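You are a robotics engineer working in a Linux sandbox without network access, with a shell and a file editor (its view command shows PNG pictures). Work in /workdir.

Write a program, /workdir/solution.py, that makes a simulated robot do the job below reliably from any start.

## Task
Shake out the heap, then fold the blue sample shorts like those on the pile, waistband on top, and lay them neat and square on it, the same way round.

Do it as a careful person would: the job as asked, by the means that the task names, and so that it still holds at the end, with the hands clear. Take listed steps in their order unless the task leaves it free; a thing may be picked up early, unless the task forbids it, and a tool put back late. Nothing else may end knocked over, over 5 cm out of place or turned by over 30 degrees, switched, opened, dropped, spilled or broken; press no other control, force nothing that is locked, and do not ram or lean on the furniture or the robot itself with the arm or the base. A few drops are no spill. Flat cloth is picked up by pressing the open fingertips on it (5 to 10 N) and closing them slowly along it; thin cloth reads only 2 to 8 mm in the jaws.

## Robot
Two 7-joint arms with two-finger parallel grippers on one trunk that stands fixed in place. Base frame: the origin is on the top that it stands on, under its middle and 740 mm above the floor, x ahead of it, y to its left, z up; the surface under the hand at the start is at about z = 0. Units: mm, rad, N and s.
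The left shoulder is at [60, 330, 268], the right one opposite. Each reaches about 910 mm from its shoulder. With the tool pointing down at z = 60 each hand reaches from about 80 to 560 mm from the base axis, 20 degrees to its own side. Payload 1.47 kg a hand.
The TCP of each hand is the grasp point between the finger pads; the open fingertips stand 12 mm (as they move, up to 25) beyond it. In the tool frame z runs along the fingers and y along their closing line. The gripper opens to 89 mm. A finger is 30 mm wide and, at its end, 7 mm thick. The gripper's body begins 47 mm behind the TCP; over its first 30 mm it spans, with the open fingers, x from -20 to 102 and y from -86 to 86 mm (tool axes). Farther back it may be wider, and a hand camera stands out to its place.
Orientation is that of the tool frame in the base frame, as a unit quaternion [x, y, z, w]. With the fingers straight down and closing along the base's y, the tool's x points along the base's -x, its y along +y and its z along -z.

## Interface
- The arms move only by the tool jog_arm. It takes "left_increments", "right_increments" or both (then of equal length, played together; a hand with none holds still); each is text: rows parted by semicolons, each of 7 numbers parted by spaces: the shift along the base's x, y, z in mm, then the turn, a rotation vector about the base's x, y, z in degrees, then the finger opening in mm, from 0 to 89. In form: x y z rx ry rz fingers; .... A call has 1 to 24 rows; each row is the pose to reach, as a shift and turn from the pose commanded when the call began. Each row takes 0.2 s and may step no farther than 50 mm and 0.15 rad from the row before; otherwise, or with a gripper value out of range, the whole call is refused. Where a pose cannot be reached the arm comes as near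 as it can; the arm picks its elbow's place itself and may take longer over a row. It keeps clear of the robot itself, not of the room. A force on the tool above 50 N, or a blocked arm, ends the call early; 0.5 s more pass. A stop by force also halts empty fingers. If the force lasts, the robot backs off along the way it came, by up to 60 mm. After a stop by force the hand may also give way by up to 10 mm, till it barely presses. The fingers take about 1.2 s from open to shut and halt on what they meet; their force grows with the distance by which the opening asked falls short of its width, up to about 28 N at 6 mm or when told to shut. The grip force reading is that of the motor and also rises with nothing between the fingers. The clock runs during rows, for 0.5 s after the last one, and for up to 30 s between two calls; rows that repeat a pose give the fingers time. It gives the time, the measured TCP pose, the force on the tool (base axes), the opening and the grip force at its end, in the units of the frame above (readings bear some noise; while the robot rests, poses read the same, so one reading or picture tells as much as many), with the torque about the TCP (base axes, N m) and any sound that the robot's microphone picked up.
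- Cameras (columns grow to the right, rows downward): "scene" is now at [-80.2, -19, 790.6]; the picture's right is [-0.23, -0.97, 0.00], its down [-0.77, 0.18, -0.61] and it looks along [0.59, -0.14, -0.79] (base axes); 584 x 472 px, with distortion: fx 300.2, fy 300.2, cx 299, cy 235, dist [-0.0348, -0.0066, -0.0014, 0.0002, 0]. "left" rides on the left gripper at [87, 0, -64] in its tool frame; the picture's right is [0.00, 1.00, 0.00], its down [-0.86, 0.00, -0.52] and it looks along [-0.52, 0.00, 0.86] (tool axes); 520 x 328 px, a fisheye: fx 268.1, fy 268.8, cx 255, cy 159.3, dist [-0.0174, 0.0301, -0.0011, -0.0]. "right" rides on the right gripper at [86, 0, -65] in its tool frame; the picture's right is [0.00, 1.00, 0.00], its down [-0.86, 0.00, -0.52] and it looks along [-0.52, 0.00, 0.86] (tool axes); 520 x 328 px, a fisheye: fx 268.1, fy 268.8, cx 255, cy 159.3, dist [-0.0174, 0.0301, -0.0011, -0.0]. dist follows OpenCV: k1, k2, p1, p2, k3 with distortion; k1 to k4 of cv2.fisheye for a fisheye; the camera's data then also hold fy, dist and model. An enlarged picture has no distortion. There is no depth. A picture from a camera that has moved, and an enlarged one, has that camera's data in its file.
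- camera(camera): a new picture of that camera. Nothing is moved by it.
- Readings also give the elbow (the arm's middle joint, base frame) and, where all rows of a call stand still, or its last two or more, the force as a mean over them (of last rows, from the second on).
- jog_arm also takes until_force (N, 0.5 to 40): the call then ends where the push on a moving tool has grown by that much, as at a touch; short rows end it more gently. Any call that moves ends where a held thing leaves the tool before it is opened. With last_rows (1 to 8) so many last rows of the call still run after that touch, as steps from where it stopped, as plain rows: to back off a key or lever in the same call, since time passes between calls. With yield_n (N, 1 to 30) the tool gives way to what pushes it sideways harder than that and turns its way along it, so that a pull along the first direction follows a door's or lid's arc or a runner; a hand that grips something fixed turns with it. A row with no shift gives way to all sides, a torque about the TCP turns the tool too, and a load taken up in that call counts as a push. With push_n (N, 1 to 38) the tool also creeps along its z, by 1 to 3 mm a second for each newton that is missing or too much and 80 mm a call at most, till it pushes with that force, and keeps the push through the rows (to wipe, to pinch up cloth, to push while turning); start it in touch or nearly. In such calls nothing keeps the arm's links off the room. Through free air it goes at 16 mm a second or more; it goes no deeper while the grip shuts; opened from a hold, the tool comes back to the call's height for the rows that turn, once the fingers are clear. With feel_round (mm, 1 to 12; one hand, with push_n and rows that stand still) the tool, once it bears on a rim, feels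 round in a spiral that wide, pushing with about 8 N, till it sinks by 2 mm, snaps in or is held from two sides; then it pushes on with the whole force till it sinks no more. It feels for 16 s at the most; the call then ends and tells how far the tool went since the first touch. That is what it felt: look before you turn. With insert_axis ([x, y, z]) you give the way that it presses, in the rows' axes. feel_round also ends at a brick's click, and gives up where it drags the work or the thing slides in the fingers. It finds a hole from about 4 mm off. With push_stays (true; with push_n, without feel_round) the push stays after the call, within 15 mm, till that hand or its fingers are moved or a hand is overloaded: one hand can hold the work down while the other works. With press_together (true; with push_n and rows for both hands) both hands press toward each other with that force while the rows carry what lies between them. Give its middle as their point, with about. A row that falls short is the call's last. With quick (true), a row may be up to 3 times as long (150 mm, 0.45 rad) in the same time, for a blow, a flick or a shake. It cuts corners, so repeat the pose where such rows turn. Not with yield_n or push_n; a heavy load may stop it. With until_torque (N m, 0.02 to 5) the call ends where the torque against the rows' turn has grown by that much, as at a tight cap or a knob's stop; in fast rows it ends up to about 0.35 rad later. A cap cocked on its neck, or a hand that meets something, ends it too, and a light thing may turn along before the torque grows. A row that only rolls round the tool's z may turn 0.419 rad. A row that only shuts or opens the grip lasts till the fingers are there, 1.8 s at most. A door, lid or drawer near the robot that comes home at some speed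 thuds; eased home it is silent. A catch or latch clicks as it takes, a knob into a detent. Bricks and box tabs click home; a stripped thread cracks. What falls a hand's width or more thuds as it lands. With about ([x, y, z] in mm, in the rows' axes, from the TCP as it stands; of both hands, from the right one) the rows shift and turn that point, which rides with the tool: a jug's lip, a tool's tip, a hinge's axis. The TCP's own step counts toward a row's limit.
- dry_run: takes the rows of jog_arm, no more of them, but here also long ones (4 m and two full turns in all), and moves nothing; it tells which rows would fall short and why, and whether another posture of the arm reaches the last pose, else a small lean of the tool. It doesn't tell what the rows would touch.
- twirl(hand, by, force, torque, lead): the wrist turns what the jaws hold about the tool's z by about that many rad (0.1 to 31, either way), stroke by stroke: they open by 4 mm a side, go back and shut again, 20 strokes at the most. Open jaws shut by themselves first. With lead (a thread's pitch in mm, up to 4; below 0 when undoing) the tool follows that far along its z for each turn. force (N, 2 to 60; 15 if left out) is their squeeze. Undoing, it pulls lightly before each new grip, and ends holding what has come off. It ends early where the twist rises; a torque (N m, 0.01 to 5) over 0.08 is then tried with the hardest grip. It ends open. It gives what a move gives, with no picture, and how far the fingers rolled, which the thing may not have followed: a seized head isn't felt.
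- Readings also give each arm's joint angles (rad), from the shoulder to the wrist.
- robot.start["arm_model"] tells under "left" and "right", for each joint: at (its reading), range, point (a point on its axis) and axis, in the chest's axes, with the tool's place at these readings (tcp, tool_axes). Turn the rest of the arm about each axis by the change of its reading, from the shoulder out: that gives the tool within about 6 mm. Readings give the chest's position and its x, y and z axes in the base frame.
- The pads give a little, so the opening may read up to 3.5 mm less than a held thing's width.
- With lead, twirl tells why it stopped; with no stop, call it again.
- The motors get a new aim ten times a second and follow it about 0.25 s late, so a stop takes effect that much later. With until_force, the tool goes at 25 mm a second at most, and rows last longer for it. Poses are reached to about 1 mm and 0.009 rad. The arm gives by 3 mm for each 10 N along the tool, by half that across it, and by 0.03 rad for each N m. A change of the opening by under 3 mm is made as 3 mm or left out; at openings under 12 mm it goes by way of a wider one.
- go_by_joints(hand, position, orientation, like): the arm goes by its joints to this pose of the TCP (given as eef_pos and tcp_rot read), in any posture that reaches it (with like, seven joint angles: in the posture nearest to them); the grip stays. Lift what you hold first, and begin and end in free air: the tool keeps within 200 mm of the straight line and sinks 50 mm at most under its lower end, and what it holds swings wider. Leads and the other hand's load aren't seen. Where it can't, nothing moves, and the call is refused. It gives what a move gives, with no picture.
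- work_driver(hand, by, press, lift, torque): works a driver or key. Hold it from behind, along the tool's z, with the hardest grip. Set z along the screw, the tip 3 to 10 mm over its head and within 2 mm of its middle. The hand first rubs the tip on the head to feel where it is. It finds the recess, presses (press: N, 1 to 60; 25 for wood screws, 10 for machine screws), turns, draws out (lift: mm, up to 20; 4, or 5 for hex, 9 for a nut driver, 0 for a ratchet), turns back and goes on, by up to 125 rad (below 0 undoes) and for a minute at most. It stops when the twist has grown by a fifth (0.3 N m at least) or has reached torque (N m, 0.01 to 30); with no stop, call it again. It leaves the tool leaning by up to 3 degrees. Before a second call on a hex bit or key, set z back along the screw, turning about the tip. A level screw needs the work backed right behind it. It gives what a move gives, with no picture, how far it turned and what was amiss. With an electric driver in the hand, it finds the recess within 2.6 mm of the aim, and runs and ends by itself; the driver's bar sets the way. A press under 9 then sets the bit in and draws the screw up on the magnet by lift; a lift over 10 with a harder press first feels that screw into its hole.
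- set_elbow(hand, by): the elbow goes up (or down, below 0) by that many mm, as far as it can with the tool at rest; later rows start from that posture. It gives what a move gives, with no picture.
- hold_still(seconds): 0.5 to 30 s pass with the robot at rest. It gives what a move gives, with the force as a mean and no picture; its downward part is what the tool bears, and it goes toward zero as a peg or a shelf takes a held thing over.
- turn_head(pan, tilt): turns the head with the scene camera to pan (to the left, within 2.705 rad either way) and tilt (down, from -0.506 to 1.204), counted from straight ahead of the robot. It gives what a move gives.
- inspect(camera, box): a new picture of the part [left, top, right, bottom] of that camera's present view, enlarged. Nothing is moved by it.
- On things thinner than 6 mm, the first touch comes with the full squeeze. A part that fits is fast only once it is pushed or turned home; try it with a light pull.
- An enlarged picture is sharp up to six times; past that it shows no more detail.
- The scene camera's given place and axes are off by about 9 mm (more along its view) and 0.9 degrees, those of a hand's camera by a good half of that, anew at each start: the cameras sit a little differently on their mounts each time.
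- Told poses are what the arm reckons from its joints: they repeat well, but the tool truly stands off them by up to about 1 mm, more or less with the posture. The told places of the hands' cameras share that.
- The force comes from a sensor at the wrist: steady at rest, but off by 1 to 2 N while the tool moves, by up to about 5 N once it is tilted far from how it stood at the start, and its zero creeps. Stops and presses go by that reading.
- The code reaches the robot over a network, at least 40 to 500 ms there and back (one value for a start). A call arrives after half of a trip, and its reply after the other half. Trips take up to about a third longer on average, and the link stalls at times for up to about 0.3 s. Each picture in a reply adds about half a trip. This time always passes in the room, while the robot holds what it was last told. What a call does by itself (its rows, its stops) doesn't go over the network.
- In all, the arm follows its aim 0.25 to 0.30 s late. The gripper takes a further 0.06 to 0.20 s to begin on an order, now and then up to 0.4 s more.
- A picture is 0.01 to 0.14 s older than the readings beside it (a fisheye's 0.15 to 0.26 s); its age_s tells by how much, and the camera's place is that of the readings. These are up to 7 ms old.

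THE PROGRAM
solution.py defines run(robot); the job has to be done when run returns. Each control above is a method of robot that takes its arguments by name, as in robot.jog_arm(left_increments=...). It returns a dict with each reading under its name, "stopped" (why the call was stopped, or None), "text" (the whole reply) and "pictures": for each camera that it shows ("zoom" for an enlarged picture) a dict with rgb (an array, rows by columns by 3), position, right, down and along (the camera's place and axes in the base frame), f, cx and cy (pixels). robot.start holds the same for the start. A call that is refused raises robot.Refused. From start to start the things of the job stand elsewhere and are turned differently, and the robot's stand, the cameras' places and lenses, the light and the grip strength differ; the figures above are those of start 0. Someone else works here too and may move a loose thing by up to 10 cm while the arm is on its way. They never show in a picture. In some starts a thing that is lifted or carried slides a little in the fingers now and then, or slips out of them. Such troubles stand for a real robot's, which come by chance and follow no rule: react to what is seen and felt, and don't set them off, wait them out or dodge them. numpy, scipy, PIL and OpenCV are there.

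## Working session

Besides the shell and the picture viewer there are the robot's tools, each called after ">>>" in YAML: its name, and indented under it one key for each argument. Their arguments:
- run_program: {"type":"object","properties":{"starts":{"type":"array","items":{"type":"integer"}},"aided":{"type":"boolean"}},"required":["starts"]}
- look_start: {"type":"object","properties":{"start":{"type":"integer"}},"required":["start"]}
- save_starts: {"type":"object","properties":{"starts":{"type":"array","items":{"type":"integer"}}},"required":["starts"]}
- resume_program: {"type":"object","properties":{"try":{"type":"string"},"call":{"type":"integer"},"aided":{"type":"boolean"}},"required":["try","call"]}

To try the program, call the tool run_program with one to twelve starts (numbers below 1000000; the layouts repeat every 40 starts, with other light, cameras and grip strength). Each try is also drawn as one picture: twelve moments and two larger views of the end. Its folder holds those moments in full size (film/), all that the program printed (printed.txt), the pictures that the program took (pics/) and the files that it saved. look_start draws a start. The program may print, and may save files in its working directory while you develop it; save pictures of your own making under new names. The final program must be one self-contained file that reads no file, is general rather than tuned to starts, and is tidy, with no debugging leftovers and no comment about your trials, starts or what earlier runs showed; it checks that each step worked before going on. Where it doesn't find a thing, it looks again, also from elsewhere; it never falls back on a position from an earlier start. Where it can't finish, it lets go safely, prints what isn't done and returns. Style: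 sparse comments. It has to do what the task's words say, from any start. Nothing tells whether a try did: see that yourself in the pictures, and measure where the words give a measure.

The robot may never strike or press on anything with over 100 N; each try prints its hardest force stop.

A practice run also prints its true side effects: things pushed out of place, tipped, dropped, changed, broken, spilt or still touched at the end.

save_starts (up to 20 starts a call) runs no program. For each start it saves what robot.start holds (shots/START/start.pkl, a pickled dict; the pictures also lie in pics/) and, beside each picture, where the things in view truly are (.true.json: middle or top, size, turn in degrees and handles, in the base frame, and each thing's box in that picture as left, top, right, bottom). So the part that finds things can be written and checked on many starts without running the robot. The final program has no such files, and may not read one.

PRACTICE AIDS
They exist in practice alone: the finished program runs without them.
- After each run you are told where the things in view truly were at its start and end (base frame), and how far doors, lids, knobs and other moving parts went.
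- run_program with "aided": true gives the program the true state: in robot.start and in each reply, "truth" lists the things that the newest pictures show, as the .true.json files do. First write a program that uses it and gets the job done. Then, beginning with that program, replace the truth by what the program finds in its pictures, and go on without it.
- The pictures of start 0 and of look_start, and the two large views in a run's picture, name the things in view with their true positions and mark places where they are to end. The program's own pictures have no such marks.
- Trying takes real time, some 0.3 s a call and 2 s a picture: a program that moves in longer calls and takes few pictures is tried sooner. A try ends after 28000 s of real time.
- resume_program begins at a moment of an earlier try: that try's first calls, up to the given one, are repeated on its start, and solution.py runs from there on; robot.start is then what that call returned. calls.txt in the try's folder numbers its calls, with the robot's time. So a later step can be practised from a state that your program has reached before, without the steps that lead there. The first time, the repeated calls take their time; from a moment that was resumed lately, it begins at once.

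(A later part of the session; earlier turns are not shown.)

View /workdir/tmp/a.jpg

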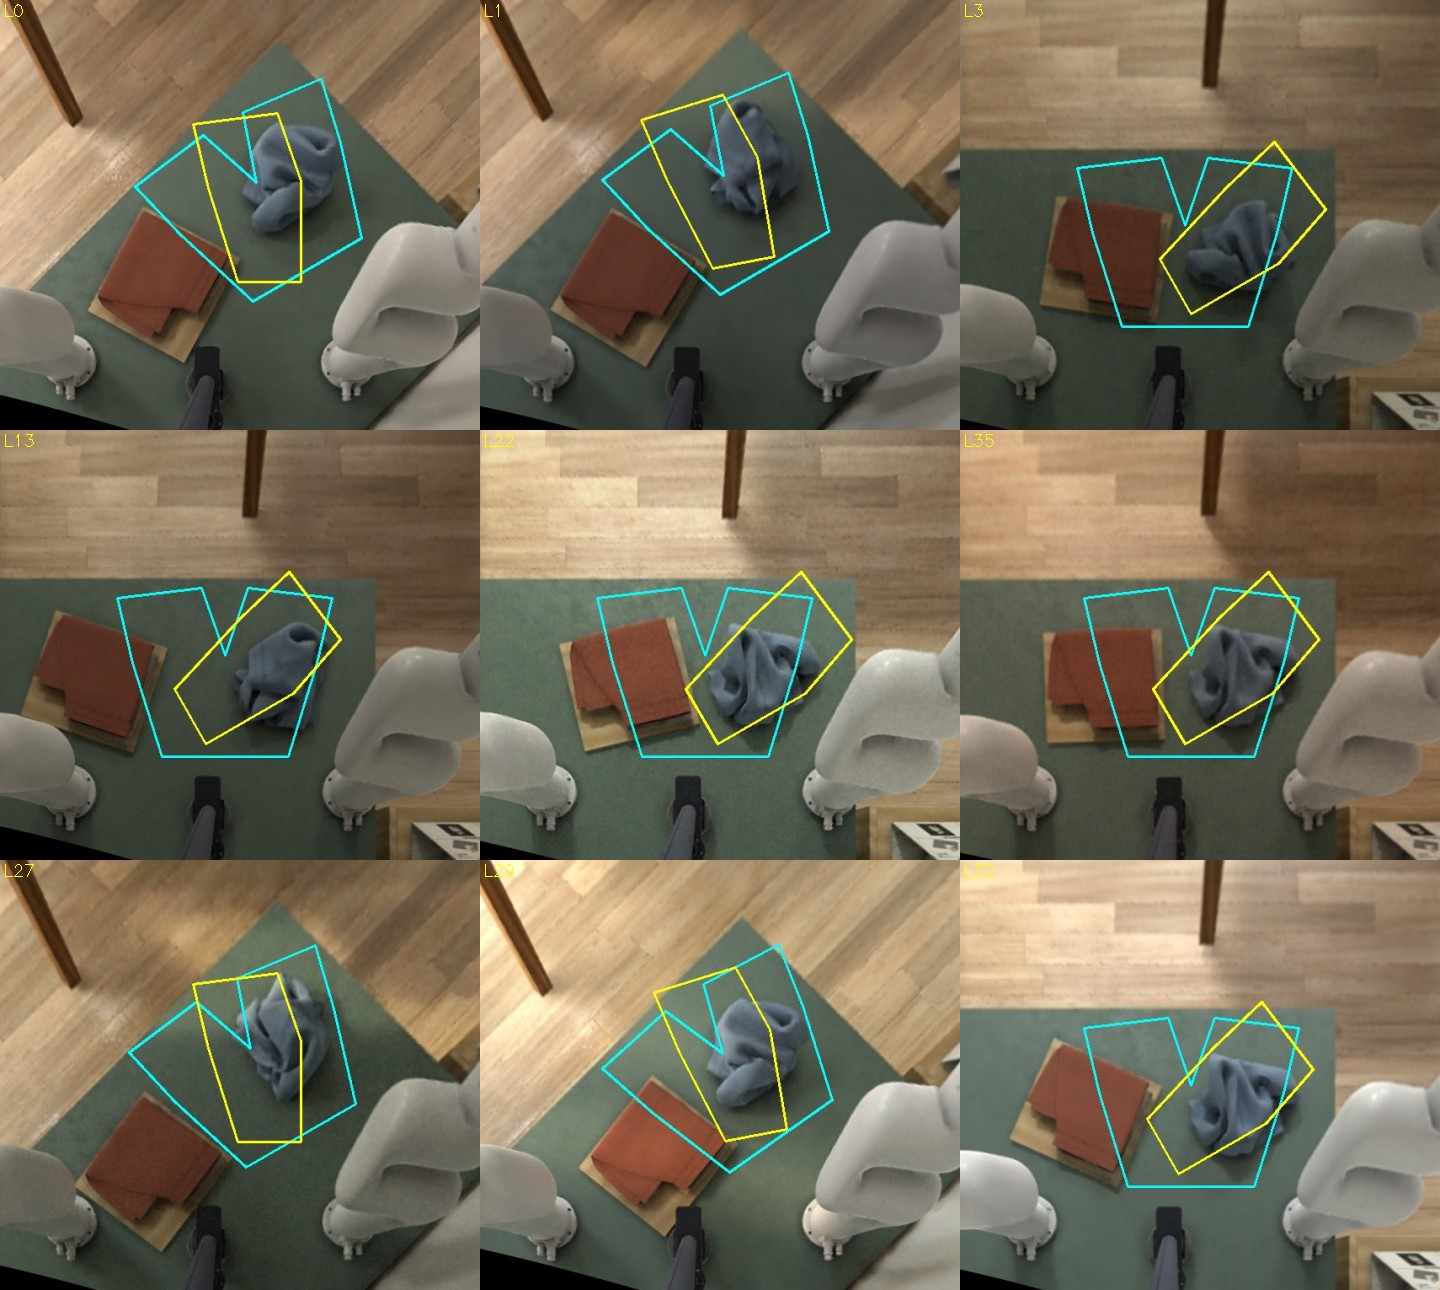

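```bash
cd /workdir && ls && cat build.sh && wc -l src/*.py && cat src/a_geom.py src/dev.py
```

```text
__pycache__
build.sh
pics
runs
shots
solution.py
src
start0
tmp
#!/bin/bash
# usage: build.sh [extra files...]  (dev build)
cd /workdir; cat src/a_geom.py src/dev.py src/b_vision.py src/c_motion.py src/d_room.py src/e_job.py "$@" > solution.py; python3 -m py_compile solution.py
   70 src/a_geom.py
  398 src/b_vision.py
  263 src/c_motion.py
   90 src/d_room.py
   88 src/dev.py
  333 src/e_job.py
 1242 total
"""Shake out the blue shorts, fold them like those on the pile and lay them on it."""
import cv2
import numpy as np
from scipy.ndimage import map_coordinates, maximum_filter1d, minimum_filter1d
from scipy.optimize import least_squares, minimize
from scipy.spatial.transform import Rotation as Rot

HANDS = ('left', 'right')
SIDES = (('left', 1), ('right', -1))
OTHER = {'left': 'right', 'right': 'left'}
SHOULDER = {'left': np.array([60., 330., 268.]), 'right': np.array([60., -330., 268.])}
UP = np.array([0., 0., 1.])


class Retry(Exception):
    """A step did not work; the garment has to be taken up again."""


class Missed(Retry):
    """A pinch came up empty; the garment still lies as it did."""


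class Stuck(Exception):
    """The job cannot be finished."""


def unit(v):
    v = np.asarray(v, float)
    return v / (np.linalg.norm(v, axis=-1, keepdims=True) + 1e-9)


def at(p, z):
    return np.array([p[0], p[1], z], float)


def gap(p, q):
    return float(np.hypot(p[0] - q[0], p[1] - q[1]))


def heading(v):
    return float(np.degrees(np.arctan2(v[1], v[0])))


def way(degrees):
    return np.array([np.cos(np.radians(degrees)), np.sin(np.radians(degrees)), 0.])


def wrap(angle, period=360):
    return (angle + period / 2) % period - period / 2


def bearing(hand, p):
    return heading(at(p, 0) - SHOULDER[hand])


class Frame:
    """A level frame on the table."""

    def __init__(self, origin, yaw):
        self.origin, self.yaw = at(origin, 0), float(yaw)
        self.x, self.y = way(yaw), way(yaw + 90)

    def point(self, x, y, z=0.):
        return self.origin + x * self.x + y * self.y + z * UP

    def world(self, xy, z=0.):
        return self.origin + np.asarray(xy, float) @ np.array([self.x, self.y]) + z * UP

    def local(self, p):
        return (np.asarray(p, float)[..., :2] - self.origin[:2]) @ np.array([self.x[:2], self.y[:2]]).T


import time as _time
np.set_printoptions(precision=0, suppress=True, linewidth=250)
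_T0 = _time.time()
_N = [0]
_TRUTH = [None]
def log(*a):
    with open('log.txt', 'a') as f: print(*a, file=f)
def log_truth(r):
    for t in r.get('truth', []):
        if 'blue' in t['name']:
            _TRUTH[0] = t
            log('   truth', 'open', t.get('lies_open'), 'top', t.get('top_z'), 'corners', np.array(t['own_corners']).astype(int).tolist(), 'neck', t.get('neck'))
def log_jog(a, goals):
    r = a.last
    for h, (p, q, w) in goals.items():
        f, l = a.stance(h)
        log(h[0], 't%.1f' % r['clock'], p, 'err', a.position(h) - p, 'face', round(f), l[:2], 'F', a.force(h), 'w', a.width(h), 'g', r[h + '_grip_force'],
            'q', ' '.join('%.1f' % v for v in r[h + '_joint angles']), 'el%d' % (a.table.local(r[h + '_elbow'])[1] - a.table.wall) if a.table else '', '%ds' % (_time.time() - _T0))
    ex = [l for l in r['text'].split('\n') if not l.startswith(('left_', 'right_', 'chest', 'head', 'clock', 'left joints', 'right joints', 'stops so', 'hardest', 'truth'))]
    if ex: log('   ', str(ex)[:300])
def held(arms):
    t = arms.last.get('truth') or []
    t = [x for x in t if 'blue' in x['name']] or [_TRUTH[0]]
    if not t[0]: return '??'
    c = np.array(t[0]['own_corners']); out = ''
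    for h in HANDS:
        d = np.linalg.norm(c - arms.position(h), axis=1)
        out += 'HHWW'[np.argmin(d)] if d.min() < 60 else '-'
    return out
def to_map(shape, p):
    S = shape.surface[::2, ::2]; d = np.linalg.norm(project(shape.cam, S) - project(shape.cam, np.array(p, float)), axis=-1)
    return MAP_XY[::2, ::2].reshape(-1, 2)[np.argmin(d)]
def snap_shape(shape, name, marks=(), arms=None, lines=()):
    hang = np.ptp(shape.surface[..., 2]) > 200
    S = cv2.resize(shape.surface.astype(np.float32), None, fx=2, fy=2)
    im = sample(shape.cam, shape.cam['rgb'], S)[..., ::-1]
    im = np.clip(im * 150 / max(60, np.percentile(im[im > 0], 80)), 0, 255).astype(np.uint8).copy()
    px = lambda p: (int(p[1] - MAP_LOW[1]), int(p[0] - MAP_LOW[0]))
    for p, b in zip(shape.edge, shape.band): cv2.circle(im, px(p), 2 if b else 0, (0, 255, 0) if b else (255, 255, 255), -1)
    for p in shape.waist: cv2.circle(im, px(p), 1, (0, 160, 0), -1)
    for p in marks: cv2.circle(im, px(p), 7, (0, 255, 255), 2)
    for l in lines: cv2.polylines(im, [np.array([px(p) for p in l])], True, (255, 255, 0), 1)
    t = _TRUTH[0]; text = name + ' area %.2f' % (shape.share)
    if t:
        for i, p in enumerate(t['own_corners']): cv2.circle(im, px(to_map(shape, p)), 5, (0, 0, 255) if i < 2 else (255, 0, 255), -1)
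        text += ' x ' + ' '.join('%d' % ((np.array(p) - shape.surface[0, 0]) @ unit(np.cross(shape.surface[0, 0] - shape.surface[9, 0], shape.surface[0, 0] - shape.surface[0, 9]))) for p in t['own_corners']) if hang else ' open %.2f top %d' % (t['lies_open'], t['top_z'])
    im = (im[60:860, 300:1100][:, ::-1] if hang else im[200:1000, 200:1000][::-1, ::-1]).copy()
    cv2.putText(im, text, (5, 75), 0, 1.2, (0, 255, 255), 3)
    if arms: cv2.putText(im, 'span %d %s w %.1f %.1f' % (arms.span(), held(arms), arms.width('left'), arms.width('right')), (5, 120), 0, 1.2, (0, 255, 255), 3)
    _N[0] += 1
    cv2.imwrite('v%02d_%s.jpg' % (_N[0], name), im)
    import pickle
    enc = lambda c: {**c, 'rgb': cv2.imencode('.png', c['rgb'])[1]}
    pickle.dump({'cam': enc(shape.cam), 'tiles': [enc(c) for c in shape.tiles], 'truth': t, 'surface': shape.surface[::4, ::4].astype(np.float32), 'mask': np.packbits(shape.mask)}, open('v%02d_%s.pkl' % (_N[0], name), 'wb'))

def save_job(job):
    import pickle
    pickle.dump({'fix': job.eye.fix, 'tint': job.eye.tint, 'told': job.eye.told, 'cam': job.cam0}, open('job.pkl', 'wb'))
def restore(robot, folder, fix=None):
    import pickle, json, glob, os
    job = Job(robot); job.arms.last = robot.hold_still(seconds=0.5); eye = job.eye = Eye.__new__(Eye); eye.robot = robot
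    folder = '/workdir/runs/' + folder
    if fix is None:
        d = pickle.load(open(folder + '/job.pkl', 'rb')); eye.fix, eye.tint, eye.told, cam = d['fix'], d['tint'], d['told'], d['cam']
    else:
        def load(p):
            c = {k: (np.array(v) if isinstance(v, list) else v) for k, v in json.load(open(p[:-4] + '.json')).items()}; c['rgb'] = cv2.imread(p)[:, :, ::-1]; return c
        fs = sorted(glob.glob(folder + '/pics/*scene.png')); eye.told = load(fs[1]); eye.tint = table_colour(eye.told)
        eye.fix = np.array([*np.radians(np.array(fix[:3]) / 10), *fix[3:]]); cam = remounted(load(fs[2]), eye.fix)
    eye.whole = lambda: cam; job.survey(); del eye.whole
    job.arms.opening = {h: 0 if job.arms.width(h) < 15 else job.arms.width(h) for h in HANDS}
    return job
def photo(job, name, points=None, margin=40):
    cam = job.eye.close_up(np.array(points), margin) if points is not None else job.eye.whole()
    _N[0] += 1
    cv2.imwrite('v%02d_%s.jpg' % (_N[0], name), cam['rgb'][..., ::-1])
_CALLS = [0]; _LIMIT = [330]
class Counted:
    def __init__(self, robot): self._r = robot
    def __getattr__(self, name):
        v = getattr(self._r, name)
        if name in ('start', 'Refused'): return v
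        def call(**k):
            _CALLS[0] += 1
            return v(**k)
        return call
```

```bash
cd /workdir && cat src/b_vision.py
```

```text
# ---------------------------------------------------------------- seeing

CELL, FINE = 2.0, 0.8
AXES = ('right', 'down', 'along')
GAZES = ((-0.3, 0.98), (-0.65, 0.95), (0.25, 0.98))
MAP_LOW = np.array([-200., -700.])
MAP_XY = np.stack(np.mgrid[:560, :650], -1) * CELL + MAP_LOW


def project(cam, points):
    d = np.asarray(points, float) - cam['position']
    x, y, z = (d @ cam[axis] for axis in AXES)
    k = cam.get('dist')
    if cam.get('model') == 'fisheye':
        r = np.hypot(x, y) + 1e-9
        t = np.arctan2(r, z)
        bent = t * np.polyval([*k[3::-1], 1], t * t) / r
        a, b, seen = x * bent, y * bent, t < 1.3
    else:
        a, b = x / np.maximum(z, 1), y / np.maximum(z, 1)
        r2 = a * a + b * b
        seen = (z > 1) & (r2 < 3)
        if k is not None:
            g = 1 + r2 * (k[0] + r2 * (k[1] + r2 * k[4]))
            a, b = (a * g + 2 * k[2] * a * b + k[3] * (r2 + 2 * a * a),
                    b * g + 2 * k[3] * a * b + k[2] * (r2 + 2 * b * b))
    uv = np.stack([cam['f'] * a + cam['cx'], cam.get('fy', cam['f']) * b + cam['cy']], -1)
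    return np.where(seen[..., None], uv, -1e4)


def sample(cam, image, points, outside=0.):
    """The image's values at a 2-d array of points in space."""
    uv = project(cam, points).astype(np.float32)
    return cv2.remap(image.astype(np.float32), uv[..., 0], uv[..., 1], cv2.INTER_LINEAR,
                     borderValue=(outside,) * 4)


def from_above(cam, mask, z):
    return sample(cam, mask, np.dstack([MAP_XY, np.full(MAP_XY.shape[:2], z)])) > 0.5


def remounted(cam, fix):
    """The camera turned by fix[:3] (rad) and shifted by fix[3:]."""
    turn = Rot.from_rotvec(fix[:3])
    axes = {axis: turn.apply(np.array(cam[axis], float)) for axis in AXES}
    return {**cam, **axes, 'position': cam['position'] + fix[3:]}


def chroma(cam):
    rgb = cv2.GaussianBlur(cam['rgb'].astype(np.float32), (0, 0), 1.0) + 3
    return np.log(rgb[..., [0, 2]] / rgb[..., [1]])


def table_colour(cam):
    near = np.stack(np.mgrid[-50:400:5, -250:200:5, 0:1], -1)[:, :, 0]
    values = sample(cam, chroma(cam), near, np.nan).reshape(-1, 2)
    values = values[np.isfinite(values).all(1) & (values.sum(1) < -0.08) & (values[:, 0] < 0.03)]
    return np.median(values, 0)


def colours(cam, tint):
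    """Masks of blue cloth, bare table and red cloth, told by their hue relative to the table's."""
    red, blue = np.moveaxis(chroma(cam) - tint, -1, 0)
    cool = red < 0.06
    return cool & (blue > 0.115), cool & (blue <= 0.115), (red > 0.45) & (blue > -0.27)


def disc(radius):
    n = 2 * int(round(radius / CELL)) + 1
    return cv2.getStructuringElement(cv2.MORPH_ELLIPSE, (n, n))


def largest(mask):
    mask = cv2.morphologyEx(mask.astype(np.uint8), cv2.MORPH_OPEN, disc(2))
    mask = cv2.morphologyEx(mask, cv2.MORPH_CLOSE, disc(4))
    count, labels, stats, _ = cv2.connectedComponentsWithStats(mask)
    return labels == 1 + np.argmax(stats[1:, 4]) if count > 1 else mask > 0


def outline(mask):
    """The outer contour, anticlockwise from above, in the base frame."""
    contours, _ = cv2.findContours(mask.astype(np.uint8), cv2.RETR_EXTERNAL, cv2.CHAIN_APPROX_NONE)
    return max(contours, key=cv2.contourArea)[:, 0, ::-1] * CELL + MAP_LOW


def polygon_mask(corners):
    image = np.zeros(MAP_XY.shape[:2], np.uint8)
    cv2.fillPoly(image, [np.round((corners[:, :2] - MAP_LOW) / CELL * 8)[:, ::-1].astype(np.int32)], 1, shift=3)
    return image > 0


def depth_map(mask):
    """Distance to the mask's edge in mm, positive inside."""
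    inside, outside = (cv2.distanceTransform(m.astype(np.uint8), cv2.DIST_L2, 5) for m in (mask, ~mask))
    return (inside - outside - np.where(mask, 0.5, -0.5)) * CELL


def lookup(image, points, cell=CELL):
    ij = (np.asarray(points)[..., :2] - MAP_LOW) / cell
    return map_coordinates(image, ij.reshape(-1, 2).T, float, order=1, mode='nearest').reshape(ij.shape[:-1])


def finger_offset(cam, position, rotation, width):
    """How far, in pixels, the dark fingertips lie from where the camera's data put them."""
    def fingers(back, grow):
        image = np.zeros(cam['rgb'].shape[:2], np.uint8)
        for side in (-1, 1):
            box = [(x, side * y, z) for x in (-15 - grow, 15 + grow) for z in (back, 12 + grow)
                   for y in (width / 2 - grow, width / 2 + 7 + grow)]
            uv = project(cam, position + rotation.apply(box))
            cv2.fillConvexPoly(image, cv2.convexHull((uv * 16).astype(np.int32)), 1, shift=4)
        return image > 0

    inside = fingers(-8, 0)
    around = fingers(0, 4) & ~fingers(-30, 0)
    if not inside.any() or not around.any():
        return None
    kernel = (around / around.sum() - inside / inside.sum()).astype(np.float32)
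    rows, cols = np.nonzero(kernel)
    top, left = rows.min(), cols.min()
    grey = cv2.GaussianBlur(cam['rgb'].max(-1).astype(np.float32), (0, 0), 1)
    light = np.clip(grey / np.percentile(grey, 2), 1.5, 3)
    score = cv2.matchTemplate(light, kernel[top:rows.max() + 1, left:cols.max() + 1], cv2.TM_CCORR)
    row, col = np.unravel_index(np.argmax(score), score.shape)
    return np.array([col - left, row - top], float) if score[row, col] > 0.6 else None


def mount_error(sightings):
    """The turn and shift of the head camera that best explain where known points were seen."""
    def misfit(fix):
        errors = [(project(remounted(cam, fix), p) - uv) * np.linalg.norm(p - cam['position']) / cam['f']
                  for cam, p, uv in sightings]
        return np.concatenate([*errors, fix[:3] / 0.016, fix[3:] / 9])

    fix = np.zeros(6)
    for loss in ('soft_l1', 'cauchy'):
        fix = least_squares(misfit, fix, loss=loss, f_scale=2, x_scale=[0.01] * 3 + [10] * 3).x
    return fix


class Table(Frame):
    """Origin at the far right corner, x along the far edge, y toward the wall behind."""

    def __init__(self, top):
        edge = outline(top)

        def fit(yaw):
            xy = Frame((0, 0), yaw).local(edge)
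            low = np.percentile(xy, 3, axis=0)
            return (np.abs(xy - low) < 3).sum(), yaw, low

        _, yaw, low = max(map(fit, np.arange(60, 165, 0.5)), key=lambda found: found[0])
        super().__init__(Frame((0, 0), yaw).world(low), yaw)
        self.wall = self.local(edge)[:, 1].max()


# Outline of folded shorts seen from above: x toward the side seams, y toward the waistband.
FOLDED = np.array([(-124, -109), (97, -109), (113, -82), (124, 46), (108, 48), (108, 57), (41, 59),
                   (28, 81), (28, 113), (-127, 113)], float)

# Outlines of the shorts halved and open: x from the waistband down the legs, y from the centre seam.
HALF = np.array([(0, 0), (0, 150), (222, 219), (375, 255), (400, 55), (240, 0)], float)
WHOLE = np.vstack([HALF[1:], HALF[-2:0:-1] * [1, -1]])
OPEN_AREA = 147000.


def along_polygon(corners, step=6):
    ends = np.roll(corners, -1, 0)
    return np.concatenate([np.linspace(a, b, max(1, int(gap(a, b) / step)), endpoint=False)
                           for a, b in zip(corners, ends)])


def fit_outline(mask, corners, frames, hidden=None):
    """The frame, near the best of those given, in which the mask matches the polygon, and the misfit in mm."""
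    depth = np.minimum(np.abs(depth_map(mask)), 25)
    if hidden is not None:
        depth[depth_map(hidden) > -8] = 6
    edge = along_polygon(corners)

    def misfit(pose):
        return float(lookup(depth, Frame(pose[:2], pose[2]).world(edge)).mean())

    pose = min((np.array([*f.origin[:2], f.yaw]) for f in frames), key=misfit)
    best = minimize(misfit, pose, method='Nelder-Mead',
                    options={'initial_simplex': np.vstack([pose, pose + np.diag([8, 8, 4])])})
    return Frame(best.x[:2], best.x[2]), best.fun


def frames_over(mask, corners, yaws):
    """Frames that put the polygon's middle on that of the mask."""
    middle, own = MAP_XY[mask].mean(0), MAP_XY[polygon_mask(corners)].mean(0)
    return [Frame(middle - Frame((0, 0), yaw).world(own)[:2], yaw) for yaw in yaws]


class Stitches:
    """The cloth's surface at FINE mm a pixel, for finding the thin dark lines of its seams."""

    def __init__(self, tiles, surface, mask):
        low, high = np.argwhere(mask).min(0), np.argwhere(mask).max(0) + 1

        def refined(image):
            part = image[low[0]:high[0], low[1]:high[1]].astype(np.float32)
            return cv2.resize(part, None, fx=CELL / FINE, fy=CELL / FINE)

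        points, self.inside = refined(surface), refined(depth_map(mask) > 3)
        self.corner = MAP_LOW + low * CELL - (CELL - FINE) / 2
        self.grey, best = np.zeros((2, *self.inside.shape), np.float32)
        for cam in tiles:
            grey = np.log(cam['rgb'].sum(-1, dtype=np.float32) + 10)
            value = sample(cam, grey - cv2.GaussianBlur(grey, (0, 0), 12), points)
            uv = project(cam, points)
            border = np.minimum(uv, grey.shape[::-1] - uv).min(-1)
            self.grey, best = np.where(border > best, value, self.grey), np.maximum(border, best)

    def lines(self, frame, low, size):
        """Over a rectangle of the frame: how dark the lines along its y are, and how steep the shading across them."""
        offset = (frame.point(*low)[:2] - self.corner) / FINE
        warp = np.column_stack([frame.y[:2], frame.x[:2], offset])[::-1]
        grey, inside = (cv2.warpAffine(image, warp, (int(size[1] / FINE), int(size[0] / FINE)),
                                       flags=cv2.INTER_LINEAR | cv2.WARP_INVERSE_MAP)
                        for image in (self.grey, self.inside))
        grey = cv2.GaussianBlur(grey, (0, 0), sigmaX=6 / FINE, sigmaY=1)
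        before, after = np.roll(grey, 3, 0), np.roll(grey, -3, 0)
        return np.clip(np.minimum(before, after) - grey, 0, 0.05) * inside, np.abs(after - before)

    def waistband(self):
        """Points of the waistband's edge, told by a single seam beside a double one, and their outward ways."""
        size = np.hypot(*self.grey.shape) * FINE
        middle = self.corner + np.array(self.grey.shape) * FINE / 2
        points, outward = [], []
        for yaw in range(0, 180, 10):
            frame = Frame(middle, yaw)
            dip, slope = (image[:, ::5] for image in self.lines(frame, (-size / 2,) * 2, (size,) * 2))
            wide = maximum_filter1d(dip, 3, axis=0)
            for scale in np.outer((1, -1), (0.72, 0.86, 1, 1.15)).ravel():
                second, between, single, behind = (round(mm * scale / FINE) for mm in (6, 13.5, 21, -11))
                seams = np.minimum.reduce([dip / 1.5, np.roll(wide, second, 0), 1.3 * np.roll(wide, single, 0)])
                clutter = (0.15 * np.maximum(np.roll(slope, between, 0), np.roll(slope, behind, 0))
                           + 0.5 * np.roll(wide, between, 0))
                found = np.argwhere(seams - clutter > 0.008) * [FINE, 5 * FINE] - size / 2
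                points.append(frame.world(found - [34 * scale, 0])[:, :2])
                outward.append(np.tile(-np.sign(scale) * frame.x[:2], (len(found), 1)))
        return np.vstack(points), np.vstack(outward)

    def centre_seam(self, frame):
        """The frame shifted along its y and turned so that its x runs on the centre seam, or None."""
        best = (0.006, None)
        for turn in range(-16, 17, 2):
            across = Frame(frame.origin, frame.yaw + turn + 90)
            dip = self.lines(across, (-50, -150), (100, 100))[0]
            dip = np.minimum(*(half.mean(1) for half in np.array_split(dip, 2, axis=1)))
            if dip.max() > best[0]:
                best = dip.max(), Frame(across.point(np.argmax(dip) * FINE - 50, 0), frame.yaw + turn)
        log('seam', round(best[0], 4), best[1] and frame.local(best[1].origin))  # DEV
        return best[1]


class Shape:
    """The blue cloth on a surface, which is given as the point in space for each map cell."""

    def __init__(self, mask, surface, tiles):
        self.mask, self.cells, self.edge = mask, MAP_XY[mask], outline(mask)
        self.share = len(self.cells) * CELL ** 2 / OPEN_AREA
        round_ = disc(36).astype(np.float32)
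        kernels = (round_, *(round_ * (np.indices(round_.shape) - len(round_) // 2)))
        fill, *pull = (lookup(cv2.filter2D(mask.astype(np.float32), -1, (k / round_.sum()).astype(np.float32)),
                              self.edge) for k in kernels)
        self.fill, self.inward = fill, unit(np.column_stack(pull))
        self.corners = np.nonzero((fill == minimum_filter1d(fill, 31, mode='wrap')) & (fill < 0.43))[0]
        self.stitches = Stitches(tiles, surface, mask)
        self.waist, outward = self.stitches.waistband()
        near = [np.linalg.norm(self.edge[:, None] - self.waist - gape * outward, axis=-1) < 17 for gape in (0, 16)]
        self.band = ((near[0] | near[1]) & (self.inward @ outward.T < -0.3)).sum(1) >= 7
        self.surface, self.tiles = surface, tiles  # DEV

    def corner(self, near, reach=45):
        """The sharpest place on the outline within reach of a point."""
        distance = np.linalg.norm(self.edge - near[:2], axis=1)
        if distance.min() > reach:
            raise Retry('a corner is not where it should be')
        return self.edge[np.argmin(self.fill + distance / 1000 + (distance > reach))]

    def crossing(self, frame, y):
        """The least x at which the cloth lies on a line of the frame."""
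        xs = np.arange(-60., 100.)
        return xs[np.argmax(lookup(self.mask, frame.world(np.column_stack([xs, np.full(len(xs), y)]))) > 0.5)]

    def waistband(self):
        """Places on the outline of the two ends of the longest stretch of waistband, anticlockwise, or None."""
        band = minimum_filter1d(maximum_filter1d(self.band, 47, mode='wrap'), 47, mode='wrap')
        count = len(band)
        starts = np.nonzero(band & ~np.roll(band, 1))[0]
        runs = [(s, s + np.argmin(np.roll(band, -s)) - 1) for s in starts]
        first, last = max(runs, key=lambda run: run[1] - run[0], default=(0, 0))
        if last - first < 25:
            return None
        ends = []
        for end, side in ((first, -1), (last, 1)):
            beyond = side * wrap(self.corners - end, count)
            cost = np.where((beyond > -20) & (beyond < 36), self.fill[self.corners] + np.abs(beyond) / 300, 9)
            ends.append(self.corners[np.argmin(cost)] if len(cost) and cost.min() < 9 else end % count)
        return ends

    def inner_hems(self, frame, joint=0.):
        """The inner hem corners of the left and the right leg, or twice the hem at y = joint if the legs touch."""
        x, y = frame.local(self.edge).T
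        middle = np.nonzero((x > 170) & (np.abs(y - joint / 2) < 60))[0]
        if not len(middle):
            raise Retry('the legs do not lie flat')
        crotch = middle[np.argmin(x[middle])]
        if self.fill[crotch] < 0.57:
            crotch = middle[np.argmin(np.abs(y[middle] - joint))]
            return self.edge[[crotch, crotch]]
        walks = ((crotch + side * np.arange(100)) % len(x) for side in (1, -1))
        return np.array([self.edge[walk[np.argmax(x[walk] - side * y[walk])]] for walk, side in zip(walks, (1, -1))])

    def pairs(self, least_waist, avoid=None, favour=None):
        """Pairs of places on the outline and how little each promises as a hold that opens the cloth."""
        spots = np.union1d(self.corners, np.arange(0, len(self.edge), 12))
        first, second = (spots[k].ravel() for k in np.indices((len(spots),) * 2))
        a, b = self.edge[first], self.edge[second]
        length = np.linalg.norm(b - a, axis=1)
        normal = unit(b - a) @ [[0, 1], [-1, 0]]
        side = self.cells[::40] @ normal.T - (a * normal).sum(1)
        flap = np.minimum((side > 10).mean(0), (side < -10).mean(0))
        notch = np.maximum(0, -lookup(depth_map(self.mask), np.linspace(a, b, 9))).mean(0)
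        cost = (np.abs(390 - length) / 4 + np.maximum(0, 190 - length) * 10 + 150 * flap + 2 * notch
                + 250 * (np.maximum(self.fill[first], 0.29) + np.maximum(self.fill[second], 0.29) - 0.58))
        for pair, surcharge in ((avoid, 100), (favour, -25)):
            if pair is not None:
                near = [np.linalg.norm(p[:, None] - pair, axis=-1).min(1) < 80 for p in (a, b)]
                cost += surcharge * (near[0] & near[1])
        ends = self.waistband()
        if ends:
            cost -= 20 * (np.isin(first, ends) != np.isin(second, ends))
        if ends and least_waist < gap(*self.edge[ends]) < 350:
            first, second = np.append(first, ends), np.append(second, ends[::-1])
            cost = np.append(cost, [-gap(*self.edge[ends]) / 2] * 2)
        return np.column_stack([first, second]), cost


class Eye:
    """The head camera, corrected by where it sees the robot's own fingers."""

    def __init__(self, robot):
        self.robot, self.fix, self.sightings, self.told = robot, np.zeros(6), [], None
        self.turn(*GAZES[0])
        self.tint = table_colour(self.told)

    def turn(self, pan, tilt):
        self.robot.turn_head(pan=pan, tilt=tilt)
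        before, self.told = self.told, self.robot.camera(camera='scene')['pictures']['scene']
        if before:
            old, new = (np.array([cam[axis] for axis in AXES]) for cam in (before, self.told))
            self.fix = (self.fix.reshape(2, 3) @ old.T @ new).ravel()

    def whole(self):
        return remounted(self.robot.camera(camera='scene')['pictures']['scene'], self.fix)

    def close_up(self, points, margin=0):
        uv = project(remounted(self.told, self.fix), points)
        size = np.array(self.told['rgb'].shape[1::-1]) - 1
        low = np.clip(uv.min(0) - margin, 0, size - 40)
        high = np.clip(uv.max(0) + margin, low + 40, size)
        reply = self.robot.inspect(camera='scene', box=[int(v) for v in (*low, *high)])
        log_truth(reply)  # DEV
        return remounted(reply['pictures']['zoom'], self.fix)

    def tiles(self, points, zoom=4.5):
        """Close-ups that between them show the points."""
        cam = remounted(self.told, self.fix)
        uv = project(cam, points)
        low, size = uv.min(0), np.ptp(uv, axis=0) + 1
        counts = np.ceil(size * zoom / cam['rgb'].shape[1::-1])
        tile = ((uv - low) / size * counts).astype(int)
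        return [self.close_up(points[(tile == t).all(1)], 5) for t in np.unique(tile, axis=0)]

    def shape(self, surface, allowed):
        """The blue cloth within the allowed part of the map, or None."""
        cam = self.close_up(surface[::10, ::10][allowed[::10, ::10]])
        mask = largest((sample(cam, colours(cam, self.tint)[0], surface) > 0.5) & allowed)
        if mask.sum() * CELL ** 2 < 0.06 * OPEN_AREA:
            return None
        Shape.cam = cam  # DEV
        return Shape(mask, surface, self.tiles(surface[mask][::20]))

    def sight_fingers(self, position, rotation, width):
        across, down = self.told['right'], self.told['down']
        cam = self.close_up([position - 110 * across - 90 * down, position + 110 * across + 90 * down])
        offset = finger_offset(cam, position, rotation, width)
        if offset is not None:
            tips = position + rotation.apply([0, 0, 6])
            self.sightings.append((cam, tips, project(cam, tips) + offset))

    def calibrate(self):
        self.fix = mount_error(self.sightings)
```

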